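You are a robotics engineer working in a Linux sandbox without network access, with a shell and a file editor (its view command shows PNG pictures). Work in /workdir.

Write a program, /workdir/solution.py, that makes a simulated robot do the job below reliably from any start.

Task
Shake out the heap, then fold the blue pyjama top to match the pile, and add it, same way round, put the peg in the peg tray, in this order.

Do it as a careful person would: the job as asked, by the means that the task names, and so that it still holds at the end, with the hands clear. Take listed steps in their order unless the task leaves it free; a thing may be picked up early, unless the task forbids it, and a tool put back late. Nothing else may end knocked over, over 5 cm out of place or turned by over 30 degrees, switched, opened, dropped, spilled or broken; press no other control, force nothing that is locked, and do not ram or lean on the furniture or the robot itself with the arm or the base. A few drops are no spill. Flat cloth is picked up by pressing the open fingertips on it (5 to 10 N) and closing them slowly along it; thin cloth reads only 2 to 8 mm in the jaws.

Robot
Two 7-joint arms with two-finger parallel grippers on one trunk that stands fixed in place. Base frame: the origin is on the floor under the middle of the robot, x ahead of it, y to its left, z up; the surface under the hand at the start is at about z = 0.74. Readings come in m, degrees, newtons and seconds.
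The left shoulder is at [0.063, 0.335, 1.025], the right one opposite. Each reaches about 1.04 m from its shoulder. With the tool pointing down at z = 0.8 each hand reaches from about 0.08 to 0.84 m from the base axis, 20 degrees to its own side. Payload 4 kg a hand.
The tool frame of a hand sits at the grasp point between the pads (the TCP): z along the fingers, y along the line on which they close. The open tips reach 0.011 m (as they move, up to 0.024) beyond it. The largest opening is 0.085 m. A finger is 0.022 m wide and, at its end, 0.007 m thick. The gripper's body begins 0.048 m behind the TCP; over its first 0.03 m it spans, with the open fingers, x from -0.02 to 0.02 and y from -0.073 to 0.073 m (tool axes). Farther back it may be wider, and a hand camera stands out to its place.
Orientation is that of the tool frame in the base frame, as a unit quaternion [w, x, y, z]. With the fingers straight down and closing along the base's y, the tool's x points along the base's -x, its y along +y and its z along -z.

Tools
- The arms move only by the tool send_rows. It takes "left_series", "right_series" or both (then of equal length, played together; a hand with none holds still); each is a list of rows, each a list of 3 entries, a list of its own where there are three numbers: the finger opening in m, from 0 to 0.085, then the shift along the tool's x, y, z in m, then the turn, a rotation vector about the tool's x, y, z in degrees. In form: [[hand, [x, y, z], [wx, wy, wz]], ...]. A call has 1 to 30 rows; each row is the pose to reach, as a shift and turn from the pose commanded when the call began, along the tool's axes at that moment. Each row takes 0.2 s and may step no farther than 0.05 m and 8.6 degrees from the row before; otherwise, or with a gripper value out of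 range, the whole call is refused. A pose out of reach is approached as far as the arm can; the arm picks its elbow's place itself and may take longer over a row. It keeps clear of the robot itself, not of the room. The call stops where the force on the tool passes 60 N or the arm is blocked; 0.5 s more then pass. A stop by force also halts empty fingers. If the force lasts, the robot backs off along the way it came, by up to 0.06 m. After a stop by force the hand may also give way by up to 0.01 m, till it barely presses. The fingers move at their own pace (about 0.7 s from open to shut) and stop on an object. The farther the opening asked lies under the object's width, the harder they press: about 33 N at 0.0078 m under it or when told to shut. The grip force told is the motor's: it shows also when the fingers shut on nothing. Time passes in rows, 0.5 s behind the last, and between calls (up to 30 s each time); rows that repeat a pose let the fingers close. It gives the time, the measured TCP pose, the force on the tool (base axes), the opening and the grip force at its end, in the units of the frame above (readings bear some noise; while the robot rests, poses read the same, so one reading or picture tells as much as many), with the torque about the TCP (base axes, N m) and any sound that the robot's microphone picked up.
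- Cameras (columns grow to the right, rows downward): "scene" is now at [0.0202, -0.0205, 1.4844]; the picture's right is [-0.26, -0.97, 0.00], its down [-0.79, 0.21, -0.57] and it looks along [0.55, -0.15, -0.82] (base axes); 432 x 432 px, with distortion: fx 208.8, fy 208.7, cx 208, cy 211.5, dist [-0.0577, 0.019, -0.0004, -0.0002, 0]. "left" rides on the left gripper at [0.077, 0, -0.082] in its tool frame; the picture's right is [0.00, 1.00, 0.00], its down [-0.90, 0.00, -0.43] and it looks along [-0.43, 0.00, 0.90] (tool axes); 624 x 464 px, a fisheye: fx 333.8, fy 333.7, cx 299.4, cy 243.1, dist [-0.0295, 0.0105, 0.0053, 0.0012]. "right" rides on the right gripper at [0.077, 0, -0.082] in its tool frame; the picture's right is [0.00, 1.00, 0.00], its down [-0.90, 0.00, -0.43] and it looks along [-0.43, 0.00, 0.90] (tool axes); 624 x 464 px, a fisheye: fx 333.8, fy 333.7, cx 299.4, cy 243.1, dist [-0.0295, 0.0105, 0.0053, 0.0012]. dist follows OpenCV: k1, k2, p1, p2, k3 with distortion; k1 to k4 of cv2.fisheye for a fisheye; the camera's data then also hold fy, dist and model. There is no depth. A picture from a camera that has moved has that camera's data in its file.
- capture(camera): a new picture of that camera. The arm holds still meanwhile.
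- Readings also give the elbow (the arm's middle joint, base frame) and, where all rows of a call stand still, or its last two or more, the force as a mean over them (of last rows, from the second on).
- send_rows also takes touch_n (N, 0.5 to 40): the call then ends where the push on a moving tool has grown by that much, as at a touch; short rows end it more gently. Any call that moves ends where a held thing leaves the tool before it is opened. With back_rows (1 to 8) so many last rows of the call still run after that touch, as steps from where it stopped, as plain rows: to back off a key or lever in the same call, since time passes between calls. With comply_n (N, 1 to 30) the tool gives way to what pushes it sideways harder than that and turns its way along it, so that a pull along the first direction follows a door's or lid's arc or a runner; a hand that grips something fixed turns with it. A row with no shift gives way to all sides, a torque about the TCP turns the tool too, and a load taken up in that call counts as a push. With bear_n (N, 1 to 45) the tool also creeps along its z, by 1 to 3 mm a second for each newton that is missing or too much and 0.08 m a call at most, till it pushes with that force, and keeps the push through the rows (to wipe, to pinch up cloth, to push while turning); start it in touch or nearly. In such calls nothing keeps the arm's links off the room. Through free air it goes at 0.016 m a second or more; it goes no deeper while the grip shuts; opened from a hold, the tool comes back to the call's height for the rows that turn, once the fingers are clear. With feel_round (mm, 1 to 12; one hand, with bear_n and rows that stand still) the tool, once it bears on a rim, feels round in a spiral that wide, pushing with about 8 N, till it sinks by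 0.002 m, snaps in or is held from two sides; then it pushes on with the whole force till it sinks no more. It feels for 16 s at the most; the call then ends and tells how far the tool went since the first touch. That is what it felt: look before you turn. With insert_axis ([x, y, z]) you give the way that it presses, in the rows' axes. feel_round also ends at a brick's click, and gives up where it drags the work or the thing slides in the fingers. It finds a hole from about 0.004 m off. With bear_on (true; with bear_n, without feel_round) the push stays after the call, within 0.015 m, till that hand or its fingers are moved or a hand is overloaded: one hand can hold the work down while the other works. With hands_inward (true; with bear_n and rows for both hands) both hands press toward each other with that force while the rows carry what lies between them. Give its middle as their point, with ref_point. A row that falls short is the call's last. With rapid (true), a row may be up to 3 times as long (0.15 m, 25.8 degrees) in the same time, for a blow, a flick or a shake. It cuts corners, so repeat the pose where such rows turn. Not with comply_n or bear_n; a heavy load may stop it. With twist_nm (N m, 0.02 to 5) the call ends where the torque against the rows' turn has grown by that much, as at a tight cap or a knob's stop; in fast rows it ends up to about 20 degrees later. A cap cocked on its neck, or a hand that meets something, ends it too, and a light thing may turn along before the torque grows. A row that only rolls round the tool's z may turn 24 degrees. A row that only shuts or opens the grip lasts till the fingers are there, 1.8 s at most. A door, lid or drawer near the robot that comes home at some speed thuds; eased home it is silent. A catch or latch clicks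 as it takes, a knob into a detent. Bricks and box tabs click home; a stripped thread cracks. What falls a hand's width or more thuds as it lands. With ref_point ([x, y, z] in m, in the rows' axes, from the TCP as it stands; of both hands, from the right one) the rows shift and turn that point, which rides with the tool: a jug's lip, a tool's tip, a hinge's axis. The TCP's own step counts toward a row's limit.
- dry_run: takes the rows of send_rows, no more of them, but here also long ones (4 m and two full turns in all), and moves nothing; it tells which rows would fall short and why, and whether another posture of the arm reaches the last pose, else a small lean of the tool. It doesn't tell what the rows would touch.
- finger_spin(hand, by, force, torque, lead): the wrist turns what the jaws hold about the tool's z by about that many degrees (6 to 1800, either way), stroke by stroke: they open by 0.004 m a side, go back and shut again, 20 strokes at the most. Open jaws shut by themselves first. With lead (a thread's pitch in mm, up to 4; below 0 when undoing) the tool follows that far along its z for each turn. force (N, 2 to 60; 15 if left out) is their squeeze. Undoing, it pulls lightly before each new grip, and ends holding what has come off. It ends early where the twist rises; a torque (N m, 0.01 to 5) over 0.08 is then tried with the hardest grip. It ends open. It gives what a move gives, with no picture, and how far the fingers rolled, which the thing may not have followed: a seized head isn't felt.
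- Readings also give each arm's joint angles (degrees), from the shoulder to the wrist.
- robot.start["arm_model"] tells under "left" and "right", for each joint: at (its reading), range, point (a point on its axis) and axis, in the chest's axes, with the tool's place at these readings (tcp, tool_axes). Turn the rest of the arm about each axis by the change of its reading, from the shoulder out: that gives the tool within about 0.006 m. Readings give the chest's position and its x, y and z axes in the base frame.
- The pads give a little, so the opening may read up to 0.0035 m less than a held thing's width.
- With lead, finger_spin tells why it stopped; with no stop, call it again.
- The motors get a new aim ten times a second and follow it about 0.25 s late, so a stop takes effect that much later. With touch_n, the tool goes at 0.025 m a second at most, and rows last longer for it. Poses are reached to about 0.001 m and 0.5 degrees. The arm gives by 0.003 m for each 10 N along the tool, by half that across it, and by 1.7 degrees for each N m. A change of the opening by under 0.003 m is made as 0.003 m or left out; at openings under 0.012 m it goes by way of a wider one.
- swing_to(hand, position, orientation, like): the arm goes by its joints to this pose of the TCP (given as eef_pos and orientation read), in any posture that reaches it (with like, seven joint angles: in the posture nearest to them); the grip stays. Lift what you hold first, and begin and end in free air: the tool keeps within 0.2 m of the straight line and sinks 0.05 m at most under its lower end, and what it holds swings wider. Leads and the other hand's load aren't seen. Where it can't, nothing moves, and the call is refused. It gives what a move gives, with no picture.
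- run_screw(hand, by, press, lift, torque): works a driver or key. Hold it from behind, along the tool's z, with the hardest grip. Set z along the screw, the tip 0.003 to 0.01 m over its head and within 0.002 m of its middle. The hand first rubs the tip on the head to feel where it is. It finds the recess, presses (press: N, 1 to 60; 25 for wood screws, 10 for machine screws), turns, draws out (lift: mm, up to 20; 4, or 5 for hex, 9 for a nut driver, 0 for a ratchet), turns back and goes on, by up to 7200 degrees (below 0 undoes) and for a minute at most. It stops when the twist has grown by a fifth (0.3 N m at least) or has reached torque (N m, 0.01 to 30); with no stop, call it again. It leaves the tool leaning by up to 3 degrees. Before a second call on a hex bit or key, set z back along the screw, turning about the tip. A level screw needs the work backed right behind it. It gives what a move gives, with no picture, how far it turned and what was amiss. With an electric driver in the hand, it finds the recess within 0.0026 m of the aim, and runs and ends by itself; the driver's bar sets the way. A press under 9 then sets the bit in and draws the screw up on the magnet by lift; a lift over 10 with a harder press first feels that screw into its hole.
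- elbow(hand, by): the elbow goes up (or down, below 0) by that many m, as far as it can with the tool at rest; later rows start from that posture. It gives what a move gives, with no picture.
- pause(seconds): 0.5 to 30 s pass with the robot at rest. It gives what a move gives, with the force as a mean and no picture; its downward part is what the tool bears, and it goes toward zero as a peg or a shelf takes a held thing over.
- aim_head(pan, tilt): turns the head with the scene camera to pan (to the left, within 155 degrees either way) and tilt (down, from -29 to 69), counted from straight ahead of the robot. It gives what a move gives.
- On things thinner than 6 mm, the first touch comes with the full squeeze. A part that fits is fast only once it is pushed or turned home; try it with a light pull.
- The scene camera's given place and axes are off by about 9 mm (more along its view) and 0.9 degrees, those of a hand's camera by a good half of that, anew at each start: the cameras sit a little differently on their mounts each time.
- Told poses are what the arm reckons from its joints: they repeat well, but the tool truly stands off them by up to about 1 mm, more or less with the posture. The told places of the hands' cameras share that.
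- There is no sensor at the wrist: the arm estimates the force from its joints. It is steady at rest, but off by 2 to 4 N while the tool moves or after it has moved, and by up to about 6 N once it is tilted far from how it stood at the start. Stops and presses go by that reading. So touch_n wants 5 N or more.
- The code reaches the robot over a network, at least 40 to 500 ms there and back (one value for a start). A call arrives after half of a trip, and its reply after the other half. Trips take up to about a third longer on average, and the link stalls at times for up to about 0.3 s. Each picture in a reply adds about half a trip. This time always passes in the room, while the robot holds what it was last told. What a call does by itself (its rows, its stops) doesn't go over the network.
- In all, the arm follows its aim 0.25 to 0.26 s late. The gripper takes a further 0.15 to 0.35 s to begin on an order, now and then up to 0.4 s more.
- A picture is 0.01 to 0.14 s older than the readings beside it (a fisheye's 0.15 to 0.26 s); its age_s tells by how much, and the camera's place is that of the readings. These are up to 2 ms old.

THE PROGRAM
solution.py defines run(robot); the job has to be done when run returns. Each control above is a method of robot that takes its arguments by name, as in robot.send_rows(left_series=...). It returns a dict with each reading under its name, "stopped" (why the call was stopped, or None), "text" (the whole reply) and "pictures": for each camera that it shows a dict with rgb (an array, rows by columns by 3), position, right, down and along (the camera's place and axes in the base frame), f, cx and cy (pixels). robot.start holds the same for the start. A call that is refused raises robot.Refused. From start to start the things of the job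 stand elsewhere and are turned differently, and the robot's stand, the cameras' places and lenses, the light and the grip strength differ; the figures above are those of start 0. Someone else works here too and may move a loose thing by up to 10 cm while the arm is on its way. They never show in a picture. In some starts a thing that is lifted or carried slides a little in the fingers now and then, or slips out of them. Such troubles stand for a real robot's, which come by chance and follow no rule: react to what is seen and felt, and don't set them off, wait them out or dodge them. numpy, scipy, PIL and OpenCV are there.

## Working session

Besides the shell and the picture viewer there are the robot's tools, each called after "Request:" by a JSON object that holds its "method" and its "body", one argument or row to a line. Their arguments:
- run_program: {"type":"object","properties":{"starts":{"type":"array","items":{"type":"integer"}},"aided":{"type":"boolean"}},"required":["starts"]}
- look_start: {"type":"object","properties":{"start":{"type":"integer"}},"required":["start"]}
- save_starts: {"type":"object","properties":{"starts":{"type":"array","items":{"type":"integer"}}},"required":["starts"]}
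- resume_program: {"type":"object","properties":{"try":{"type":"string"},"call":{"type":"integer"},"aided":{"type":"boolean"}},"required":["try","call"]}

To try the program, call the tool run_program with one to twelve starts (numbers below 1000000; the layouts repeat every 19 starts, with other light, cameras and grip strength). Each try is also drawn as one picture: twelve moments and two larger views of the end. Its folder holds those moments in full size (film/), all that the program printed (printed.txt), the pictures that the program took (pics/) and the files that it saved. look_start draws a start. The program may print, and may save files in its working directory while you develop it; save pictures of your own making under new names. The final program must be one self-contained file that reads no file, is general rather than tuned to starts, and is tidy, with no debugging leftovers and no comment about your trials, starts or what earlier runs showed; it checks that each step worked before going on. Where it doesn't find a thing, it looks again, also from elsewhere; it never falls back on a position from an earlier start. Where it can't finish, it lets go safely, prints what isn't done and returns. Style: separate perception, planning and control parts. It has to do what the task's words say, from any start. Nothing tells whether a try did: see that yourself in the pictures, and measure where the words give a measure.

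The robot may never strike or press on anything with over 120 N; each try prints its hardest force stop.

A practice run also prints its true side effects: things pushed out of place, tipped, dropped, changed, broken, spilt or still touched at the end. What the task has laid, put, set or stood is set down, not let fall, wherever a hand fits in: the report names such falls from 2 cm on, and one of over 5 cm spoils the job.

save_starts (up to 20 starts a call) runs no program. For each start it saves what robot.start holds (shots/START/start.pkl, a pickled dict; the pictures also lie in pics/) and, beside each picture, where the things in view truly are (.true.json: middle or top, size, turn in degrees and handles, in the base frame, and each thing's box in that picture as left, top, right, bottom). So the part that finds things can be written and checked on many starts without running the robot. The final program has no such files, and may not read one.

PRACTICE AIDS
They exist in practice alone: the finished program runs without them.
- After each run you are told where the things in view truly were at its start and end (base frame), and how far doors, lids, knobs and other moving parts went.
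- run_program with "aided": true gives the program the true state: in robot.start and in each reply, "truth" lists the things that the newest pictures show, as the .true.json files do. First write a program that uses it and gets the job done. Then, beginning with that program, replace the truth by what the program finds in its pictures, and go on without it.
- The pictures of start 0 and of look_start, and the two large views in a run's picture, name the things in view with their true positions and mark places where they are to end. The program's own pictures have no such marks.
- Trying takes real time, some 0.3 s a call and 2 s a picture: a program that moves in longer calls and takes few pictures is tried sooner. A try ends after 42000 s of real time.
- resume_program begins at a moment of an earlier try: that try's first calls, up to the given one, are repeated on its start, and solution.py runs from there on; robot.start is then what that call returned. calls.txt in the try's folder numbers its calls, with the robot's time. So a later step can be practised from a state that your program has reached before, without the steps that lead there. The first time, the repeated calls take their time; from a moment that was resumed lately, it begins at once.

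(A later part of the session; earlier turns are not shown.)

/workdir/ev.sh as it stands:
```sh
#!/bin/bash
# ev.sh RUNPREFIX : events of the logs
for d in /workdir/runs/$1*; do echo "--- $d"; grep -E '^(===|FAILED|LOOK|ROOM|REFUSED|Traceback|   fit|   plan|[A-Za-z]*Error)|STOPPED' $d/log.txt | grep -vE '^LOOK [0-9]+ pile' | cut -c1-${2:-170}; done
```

Request:
{"method": "run_program", "body": {
  "starts": [24,30,34,42],
  "aided": true
}}

```text
start 24: the program ran to its end; ended at 848 s after 265 calls; force stops 0; side effects: none; picture: runs/025_start24/film.png
truly, at the start (base frame, m): blue pyjama top middle [0.497, 0.201, 0.772], its own corners (two of the hem, then the upper outer ends) [[0.576, 0.205, 0.741], [0.504, 0.197, 0.741], [0.448, 0.299, 0.741], [0.552, 0.124, 0.741]], the middle of its top edge [0.413, 0.223, 0.745], 20% lying open; peg middle [0.437, -0.392, 0.748], turned -129.0 degrees; peg tray top [0.762, -0.307, 0.744], turned -58.0 degrees; folded yellow pyjama top middle [0.46, -0.167, 0.779], turned -66.0 degrees; folded green pyjama top middle [0.457, -0.166, 0.758], turned -68.0 degrees; linen board middle [0.457, -0.165, 0.744], turned -67.0 degrees; peg tray middle [0.762, -0.307, 0.755], turned -58.0 degrees
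truly, at the end (base frame, m): blue pyjama top middle [0.443, -0.168, 0.804], its own corners (two of the hem, then the upper outer ends) [[0.51, -0.069, 0.791], [0.534, -0.204, 0.807], [0.445, -0.107, 0.813], [0.507, -0.214, 0.814]], the middle of its top edge [0.537, -0.098, 0.791], 27% lying open; peg middle [0.761, -0.308, 0.752], turned -149.0 degrees; peg tray top [0.762, -0.307, 0.744], turned -58.0 degrees

start 30: the program ran to its end; ended at 713 s after 211 calls; force stops 0; side effects: none; picture: runs/025_start30/film.png
truly, at the start (base frame, m): blue pyjama top middle [0.497, 0.151, 0.772], its own corners (two of the hem, then the upper outer ends) [[0.576, 0.155, 0.741], [0.504, 0.147, 0.741], [0.448, 0.249, 0.741], [0.552, 0.074, 0.741]], the middle of its top edge [0.413, 0.173, 0.745], 20% lying open; peg middle [0.431, -0.453, 0.748], turned -28.0 degrees; peg tray top [0.758, -0.455, 0.744], turned -88.0 degrees; folded yellow pyjama top middle [0.462, -0.161, 0.779], turned -101.0 degrees; folded green pyjama top middle [0.46, -0.161, 0.758], turned -104.0 degrees; linen board middle [0.46, -0.157, 0.744], turned -102.0 degrees; peg tray middle [0.758, -0.455, 0.755], turned -88.0 degrees
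truly, at the end (base frame, m): blue pyjama top middle [0.454, -0.155, 0.805], its own corners (two of the hem, then the upper outer ends) [[0.556, -0.126, 0.792], [0.501, -0.284, 0.787], [0.483, -0.187, 0.794], [0.506, -0.103, 0.81]], the middle of its top edge [0.564, -0.159, 0.791], 28% lying open; peg middle [0.431, -0.453, 0.748], turned -28.0 degrees; peg tray top [0.758, -0.455, 0.744], turned -88.0 degrees
Not done: shaking out the top, folding it and adding it to the pile; putting the peg in its tray (the packet came undone on the pile).

start 34: the program ran to its end; ended at 715 s after 217 calls; force stops 0; side effects: none; picture: runs/025_start34/film.png
truly, at the start (base frame, m): blue pyjama top middle [0.547, 0.051, 0.772], its own corners (two of the hem, then the upper outer ends) [[0.626, 0.055, 0.741], [0.554, 0.047, 0.741], [0.498, 0.149, 0.741], [0.602, -0.026, 0.741]], the middle of its top edge [0.463, 0.073, 0.745], 20% lying open; peg middle [0.439, -0.577, 0.748], turned 28.0 degrees; peg tray top [0.632, -0.561, 0.744], turned 40.0 degrees; folded yellow pyjama top middle [0.535, -0.298, 0.779], turned -70.0 degrees; peg tray middle [0.632, -0.561, 0.755], turned 40.0 degrees; folded green pyjama top middle [0.533, -0.293, 0.758], turned -73.0 degrees; linen board middle [0.532, -0.296, 0.744], turned -71.0 degrees
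truly, at the end (base frame, m): blue pyjama top middle [0.522, -0.301, 0.805], its own corners (two of the hem, then the upper outer ends) [[0.565, -0.223, 0.797], [0.616, -0.344, 0.794], [0.589, -0.335, 0.809], [0.565, -0.234, 0.805]], the middle of its top edge [0.631, -0.258, 0.791], 27% lying open; peg middle [0.631, -0.565, 0.752], turned -49.0 degrees; peg tray top [0.632, -0.561, 0.744], turned 40.0 degrees; folded yellow pyjama top middle [0.535, -0.298, 0.779], turned -70.0 degrees; folded green pyjama top middle [0.533, -0.293, 0.758], turned -73.0 degrees; linen board middle [0.532, -0.296, 0.744], turned -71.0 degrees; washing tub middle [0.66, 0.422, 0.782], turned 174.0 degrees

start 42: the program ran to its end; ended at 865 s after 220 calls; force stops 0; side effects: none; picture: runs/025_start42/film.png
truly, at the start (base frame, m): blue pyjama top middle [0.453, 0.019, 0.772], its own corners (two of the hem, then the upper outer ends) [[0.374, 0.015, 0.741], [0.446, 0.023, 0.741], [0.502, -0.079, 0.741], [0.398, 0.096, 0.741]], the middle of its top edge [0.537, -0.004, 0.745], 20% lying open; peg middle [0.343, -0.613, 0.748], turned 98.0 degrees; peg tray top [0.621, -0.576, 0.744], turned -52.0 degrees; folded yellow pyjama top middle [0.369, -0.339, 0.779], turned -94.0 degrees; peg tray middle [0.621, -0.576, 0.755], turned -52.0 degrees; folded green pyjama top middle [0.368, -0.34, 0.758], turned -97.0 degrees; linen board middle [0.367, -0.336, 0.744], turned -96.0 degrees
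truly, at the end (base frame, m): blue pyjama top middle [0.358, -0.326, 0.8], its own corners (two of the hem, then the upper outer ends) [[0.464, -0.258, 0.79], [0.421, -0.448, 0.779], [0.386, -0.294, 0.8], [0.394, -0.357, 0.806]], the middle of its top edge [0.466, -0.34, 0.791], 31% lying open; peg middle [0.343, -0.613, 0.748], turned 98.0 degrees; peg tray top [0.621, -0.576, 0.744], turned -52.0 degrees; folded yellow pyjama top middle [0.365, -0.329, 0.779], turned -97.0 degrees; folded green pyjama top middle [0.363, -0.33, 0.758], turned -100.0 degrees; linen board middle [0.362, -0.323, 0.744], turned -99.0 degrees; washing tub middle [0.609, 0.338, 0.782], turned -162.0 degrees
Not done: shaking out the top, folding it and adding it to the pile; putting the peg in its tray (the packet came undone on the pile).
```

```bash
cd /workdir; ./ev.sh 025 130 | grep -vE "plan|^#"; python3 looks.py 025_start24; cp view/a.png view/b.png;  python3 looks.py 025_start30
```

```text
--- /workdir/runs/025_start24
=== survey (after call 0, t=0)
LOOK 3 top mid [0.491 0.208] area 0.0289 whole True rect [0.241 0.163] 128.7 print False
LOOK 4 top mid [0.495 0.204] area 0.0291 whole True rect [0.243 0.163] 129.3 print False
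ROOM edge 0.238 lane 0.200 hem_x 0.700 pile [ 0.457 -0.168] 26.0 [0.223 0.184] 0.050 err {'left': array([ 0.001,  0.001, -0.002, -
LOOK 5 top mid [0.496 0.204] area 0.0291 whole True rect [0.244 0.163] 129.3 print False
=== tip (after call 32, t=75)
LOOK 6 top mid [0.525 0.206] area 0.0511 whole True rect [0.382 0.196] 21.8 print False
   fit [0.531 0.135] 87.9 fit 0.00
=== ends (after call 45, t=104)
LOOK 7 top mid [0.454 0.16 ] area 0.0985 whole True rect [0.445 0.309] 86.0 print False
   fit [0.601 0.12 ] 166.7 fit 0.00
=== hem (after call 61, t=167)
FAILED: a hand was stopped on its way down to the cloth
=== let_go (after call 70, t=192)
LOOK 8 top mid [0.471 0.164] area 0.0922 whole True rect [0.444 0.289] 83.1 print False
   fit [0.611 0.132] 170.3 fit 0.00
=== hem (after call 78, t=207)
LOOK 9 top mid [0.521 0.206] area 0.1347 whole True rect [0.431 0.402] 178.0 print True
   fit [0.726 0.198] 177.0 fit 1.00
=== shoulders (after call 93, t=261)
LOOK 10 top mid [0.486 0.215] area 0.1347 whole True rect [0.438 0.428] 86.7 print True
   fit [0.699 0.2  ] 175.1 fit 1.00
=== side (after call 111, t=327)
LOOK 11 top mid [0.503 0.206] area 0.1397 whole True rect [0.462 0.425] 18.3 print True
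   fit [0.444 0.409] -74.5 fit 1.00
=== hem (after call 129, t=396)
LOOK 12 top mid [0.532 0.188] area 0.1254 whole True rect [0.41  0.401] 91.3 print False
   fit [0.725 0.198] -177.3 fit 0.00
=== hem (after call 144, t=443)
LOOK 13 top mid [0.515 0.2  ] area 0.1341 whole True rect [0.469 0.419] 92.0 print False
   fit [0.719 0.211] -176.5 fit 0.00
=== shoulders (after call 161, t=501)
LOOK 14 top mid [0.489 0.202] area 0.1418 whole False rect [0.496 0.422] 91.0 print False
   fit [0.701 0.214] -177.0 fit 1.00
=== fold (after call 181, t=568)
LOOK 15 top mid [0.494 0.238] area 0.1141 whole True rect [0.433 0.35 ] 0.0 print False
   fit [0.708 0.203] -178.5 fit 1.00
LOOK 16 top mid [0.502 0.193] area 0.0730 whole True rect [0.439 0.182] 4.5 print False
LOOK 17 top mid [0.387 0.179] area 0.0376 whole True rect [0.222 0.188] 5.2 print False
=== add_to_pile (after call 229, t=742)
LOOK 19 top mid [ 0.449 -0.164] area 0.0386 whole True rect [0.227 0.2  ] 30.3 print True
LOOK 20 tray mid [ 0.762 -0.308] area 0.0125 whole True rect [0.129 0.099] 32.0 print 
LOOK 21 peg mid [ 0.438 -0.391] area 0.0011 whole True rect [0.071 0.019] 51.7 print 
=== move_peg (after call 248, t=803)
LOOK 22 tray mid [ 0.762 -0.307] area 0.0125 whole True rect [0.129 0.099] 32.0 print 
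LOOK 23 peg mid [ 0.76  -0.309] area 0.0012 whole True rect [0.074 0.02 ] 31.8 print 
=== let_go (after call 264, t=845)
--- /workdir/runs/025_start30
=== survey (after call 0, t=0)
LOOK 3 top mid [0.494 0.149] area 0.0287 whole True rect [0.242 0.163] 129.6 print False
LOOK 4 top mid [0.493 0.153] area 0.0291 whole True rect [0.242 0.163] 129.2 print False
ROOM edge 0.237 lane 0.220 hem_x 0.700 pile [ 0.458 -0.16 ] -10.2 [0.226 0.187] 0.050 err {'left': array([-0.002,  0.004,  0.001, 
LOOK 5 top mid [0.493 0.151] area 0.0291 whole True rect [0.242 0.167] 128.6 print False
=== tip (after call 30, t=84)
LOOK 6 top mid [0.521 0.228] area 0.0505 whole True rect [0.376 0.187] 21.3 print False
   fit [0.493 0.297] -64.6 fit 0.00
=== ends (after call 43, t=116)
LOOK 7 top mid [0.448 0.185] area 0.0965 whole True rect [0.396 0.331] 88.2 print False
   fit [0.598 0.162] 171.3 fit 0.00
=== hem (after call 59, t=166)
FAILED: the left hand lost its hold
=== let_go (after call 66, t=197)
LOOK 8 top mid [0.467 0.148] area 0.0656 whole True rect [0.418 0.273] 97.3 print False
   fit [0.549 0.156] 185.0 fit 0.00
=== tip (after call 74, t=220)
LOOK 9 top mid [0.565 0.218] area 0.0684 whole True rect [0.454 0.267] 167.2 print False
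   fit [0.587 0.16 ] 107.8 fit 0.00
=== ends (after call 87, t=260)
LOOK 10 top mid [0.436 0.226] area 0.1002 whole True rect [0.518 0.308] 91.0 print True
   fit [0.342 0.269] -26.6 fit 0.00
=== shoulders (after call 103, t=309)
LOOK 11 top mid [0.486 0.225] area 0.1194 whole True rect [0.433 0.362] 87.9 print False
   fit [0.677 0.23 ] 180.9 fit 0.00
=== hem (after call 121, t=368)
LOOK 12 top mid [0.515 0.201] area 0.1390 whole True rect [0.431 0.417] 1.1 print False
   fit [0.726 0.215] -176.7 fit 1.00
=== fold (after call 136, t=424)
FAILED: the right hand lost its hold
=== let_go (after call 143, t=455)
LOOK 13 top mid [0.518 0.196] area 0.1407 whole True rect [0.436 0.42 ] 2.0 print False
   fit [0.731 0.209] -177.2 fit 1.00
=== fold (after call 151, t=478)
LOOK 14 top mid [0.523 0.227] area 0.1118 whole True rect [0.436 0.305] 1.3 print False
   fit [0.734 0.202] -177.9 fit 1.00
LOOK 15 top mid [0.527 0.185] area 0.0710 whole True rect [0.442 0.175] 3.0 print False
LOOK 16 top mid [0.42  0.173] area 0.0348 whole True rect [0.216 0.18 ] 0.0 print False
=== add_to_pile (after call 197, t=643)
LOOK 18 top mid [ 0.456 -0.167] area 0.0402 whole True rect [0.228 0.219] 171.9 print True
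FAILED: the packet came undone on the pile
=== let_go (after call 210, t=711)
--- /workdir/runs/025_start34
=== survey (after call 0, t=0)
LOOK 3 top mid [0.54  0.051] area 0.0280 whole True rect [0.239 0.161] 129.5 print False
LOOK 4 top mid [0.546 0.054] area 0.0287 whole True rect [0.241 0.161] 129.1 print False
ROOM edge 0.291 lane 0.060 hem_x 0.746 pile [ 0.531 -0.298] 20.9 [0.223 0.184] 0.052 err {'left': array([-0.006,  0.001,  0.002,  
LOOK 5 top mid [0.546 0.054] area 0.0286 whole True rect [0.241 0.161] 129.1 print False
=== tip (after call 28, t=86)
LOOK 6 top mid [0.559 0.061] area 0.0533 whole True rect [0.401 0.196] 21.5 print False
   fit [ 0.517 -0.003] 63.2 fit 0.00
=== ends (after call 41, t=122)
LOOK 7 top mid [0.499 0.051] area 0.1073 whole False rect [0.514 0.334] 86.6 print False
   fit [0.41  0.108] -38.9 fit 0.00
=== shoulders (after call 61, t=189)
LOOK 8 top mid [0.543 0.066] area 0.1191 whole True rect [0.406 0.374] 89.3 print True
   fit [0.732 0.071] -178.8 fit 0.00
=== side (after call 77, t=246)
LOOK 9 top mid [0.544 0.083] area 0.1356 whole True rect [0.471 0.425] 5.2 print True
   fit [0.51  0.291] -81.8 fit 0.95
=== shoulders (after call 95, t=305)
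LOOK 10 top mid [0.536 0.051] area 0.1170 whole True rect [0.447 0.365] 94.0 print False
   fit [0.723 0.071] -174.9 fit 0.00
=== hem (after call 111, t=370)
LOOK 11 top mid [0.563 0.059] area 0.1325 whole True rect [0.419 0.398] 2.1 print False
   fit [0.767 0.064] -178.7 fit 0.94
=== fold (after call 126, t=428)
LOOK 12 top mid [0.569 0.089] area 0.1065 whole True rect [0.435 0.298] 0.0 print False
   fit [0.779 0.054] -179.1 fit 0.88
LOOK 13 top mid [0.576 0.055] area 0.0758 whole True rect [0.436 0.188] 2.0 print False
LOOK 14 top mid [0.472 0.049] area 0.0385 whole True rect [0.217 0.195] 2.0 print False
=== add_to_pile (after call 172, t=599)
LOOK 16 top mid [ 0.528 -0.297] area 0.0383 whole True rect [0.226 0.187] 21.3 print True
LOOK 17 tray mid [ 0.63  -0.562] area 0.0123 whole True rect [0.129 0.098] 129.8 print 
LOOK 18 peg mid [ 0.438 -0.577] area 0.0012 whole True rect [0.071 0.021] 26.6 print 
=== move_peg (after call 200, t=676)
LOOK 19 tray mid [ 0.63  -0.562] area 0.0123 whole True rect [0.129 0.099] 130.2 print 
LOOK 20 peg mid [ 0.629 -0.565] area 0.0011 whole True rect [0.071 0.019] 132.4 print 
=== let_go (after call 216, t=711)
--- /workdir/runs/025_start42
=== survey (after call 0, t=0)
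LOOK 3 top mid [0.458 0.013] area 0.0288 whole True rect [0.242 0.163] 130.1 print False
LOOK 4 top mid [0.452 0.014] area 0.0289 whole True rect [0.242 0.162] 129.3 print False
ROOM edge 0.189 lane 0.040 hem_x 0.700 pile [ 0.367 -0.34 ] -2.8 [0.223 0.185] 0.048 err {'left': array([ 0.003, -0.001, -0.004,  
LOOK 5 top mid [0.452 0.014] area 0.0289 whole True rect [0.242 0.163] 130.0 print False
=== tip (after call 28, t=93)
LOOK 6 top mid [0.446 0.029] area 0.0464 whole True rect [0.4   0.164] 167.7 print False
   fit [0.467 0.094] -99.0 fit 0.00
=== ends (after call 41, t=136)
FAILED: the right hand lost its hold
=== let_go (after call 49, t=178)
LOOK 7 top mid [0.432 0.051] area 0.0326 whole True rect [0.264 0.164] 176.5 print False
   fit [0.445 0.017] -82.9 fit 0.00
=== tip (after call 58, t=209)
LOOK 8 top mid [0.474 0.037] area 0.0510 whole True rect [0.407 0.207] 19.7 print False
   fit [ 0.52  -0.014] 128.6 fit 0.00
=== ends (after call 71, t=258)
LOOK 9 top mid [0.387 0.024] area 0.0935 whole True rect [0.426 0.341] 75.0 print False
   fit [ 0.52 -0.05] 155.8 fit 0.00
=== hem (after call 87, t=315)
LOOK 10 top mid [0.525 0.052] area 0.1334 whole True rect [0.436 0.39 ] 176.5 print True
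   fit [0.735 0.039] 175.2 fit 0.77
=== side (after call 104, t=384)
LOOK 11 top mid [0.421 0.03 ] area 0.1177 whole True rect [0.405 0.388] 5.1 print False
   fit [0.379 0.217] -77.7 fit 0.00
=== shoulders (after call 120, t=445)
LOOK 12 top mid [0.435 0.031] area 0.1386 whole True rect [0.462 0.427] 80.5 print False
   fit [0.645 0.036] -179.0 fit 0.95
=== fold (after call 136, t=514)
FAILED: the fingers got no hold on the cloth
=== let_go (after call 151, t=561)
LOOK 13 top mid [0.438 0.026] area 0.1400 whole True rect [0.453 0.433] 80.7 print False
   fit [0.65  0.027] 180.3 fit 0.95
=== fold (after call 158, t=583)
LOOK 14 top mid [0.447 0.059] area 0.1093 whole True rect [0.433 0.317] 177.8 print False
   fit [0.657 0.019] 180.2 fit 1.00
FAILED: swing_to was refused: it found no way there; nothing moved
REFUSED swing_to left [0.35206214406218866, 0.23699146575294172, 0.9380000000000001] swing_to was refused: it found no way there; 
LOOK 15 top mid [0.45  0.023] area 0.0760 whole True rect [0.434 0.19 ] 0.0 print False
LOOK 16 top mid [0.34  0.021] area 0.0379 whole True rect [0.225 0.19 ] 0.0 print False
=== add_to_pile (after call 205, t=781)
LOOK 18 top mid [ 0.363 -0.328] area 0.0431 whole True rect [0.228 0.223] 83.4 print True
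FAILED: the packet came undone on the pile
=== let_go (after call 218, t=862)
16 (1600, 2120, 3)
16 (1600, 2120, 3)
```

View /workdir/view/b.png

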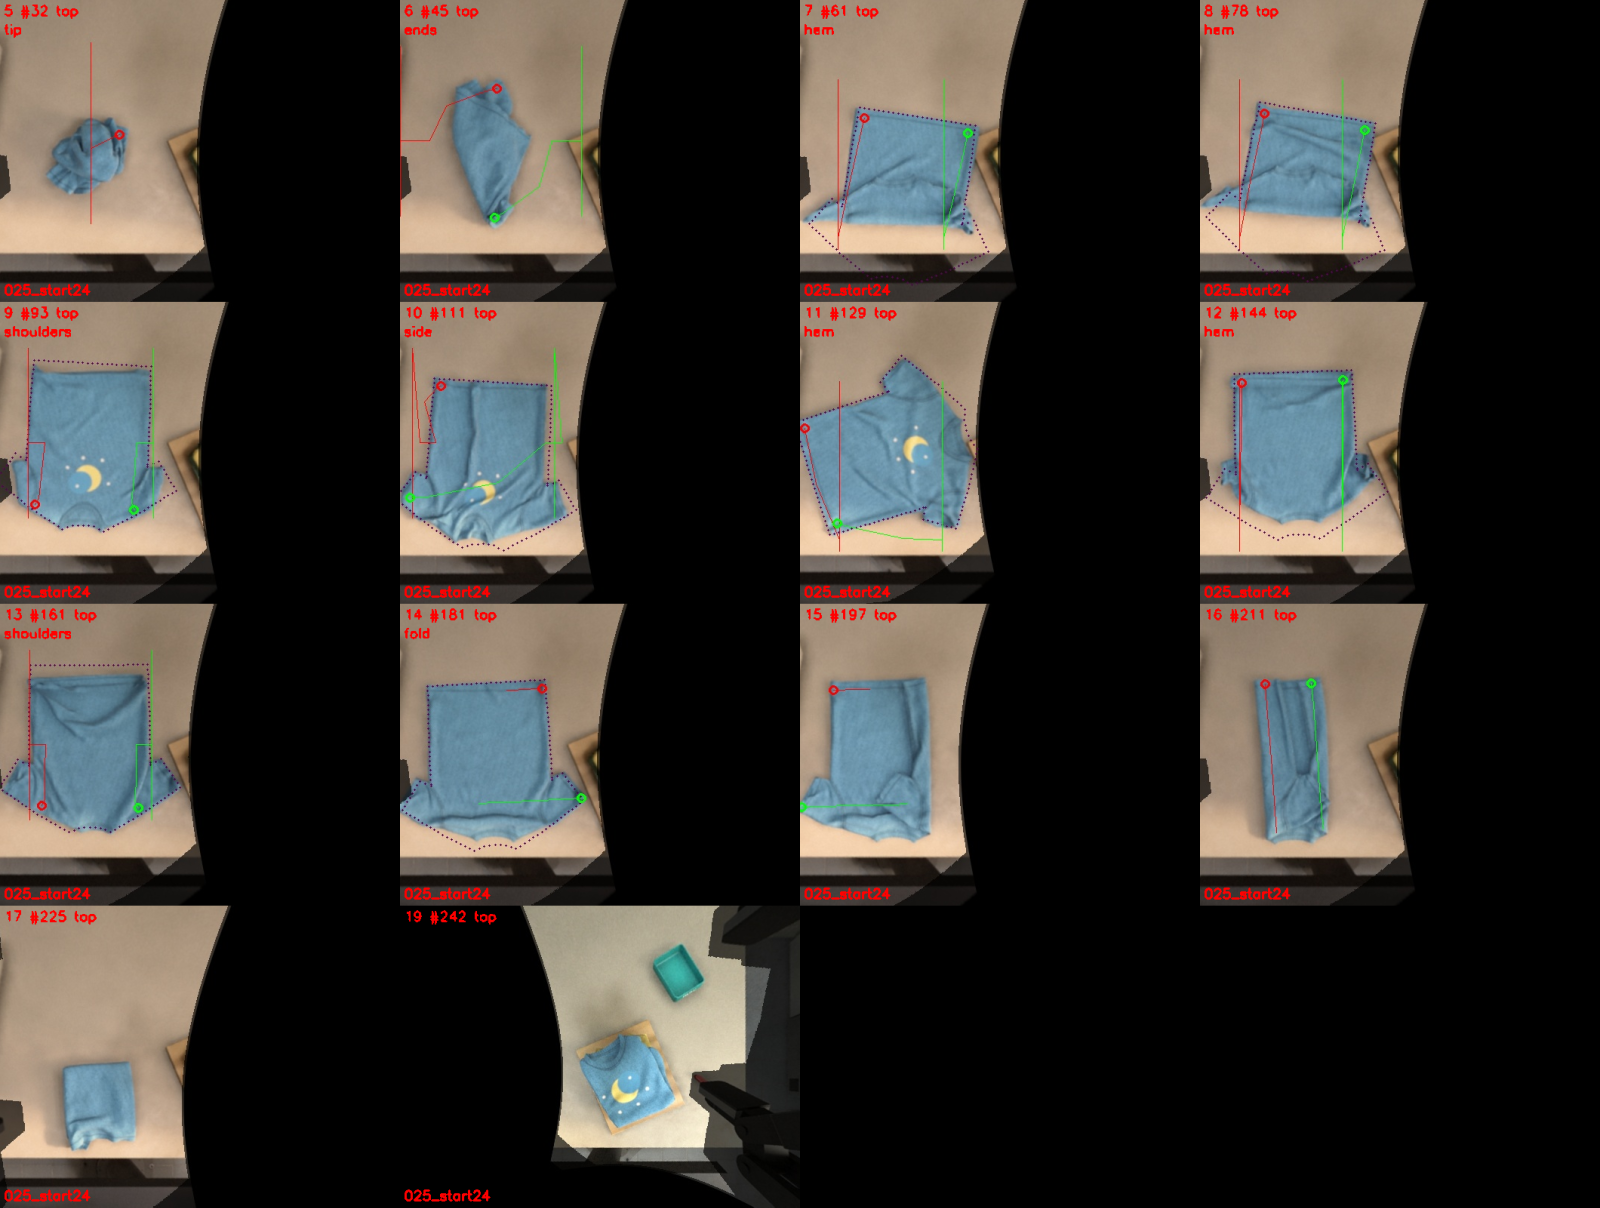

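View /workdir/view/a.png

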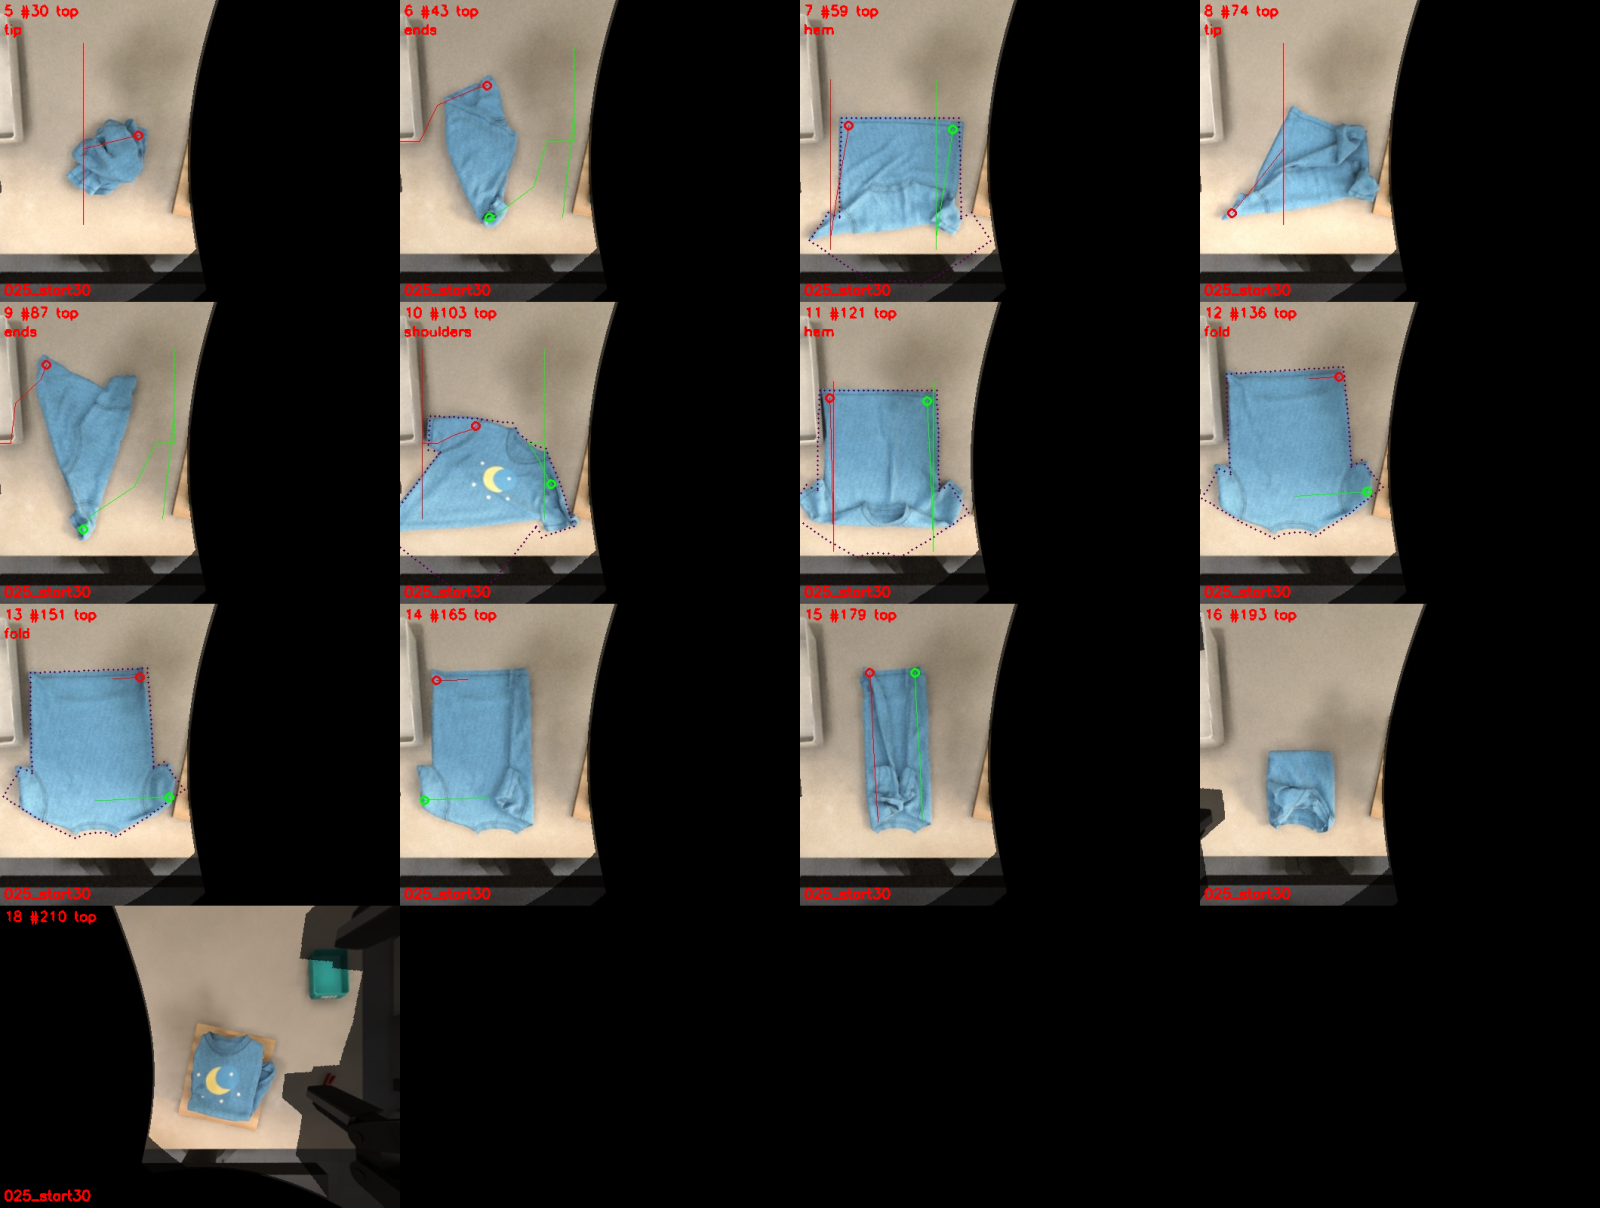

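```bash
cd /workdir && python3 big2.py 025_start24:{14,15,16,17:0.015,19:0.065} 025_start34:16:0.065 025_start34:{11,13,14:0.015}; cp view/a.png view/b.png; python3 big2.py 025_start42:{13,14,15,16:0.015,18:0.065} 025_start30:{13,15,16:0.015,18:0.065}
```

```text
(no output)
```

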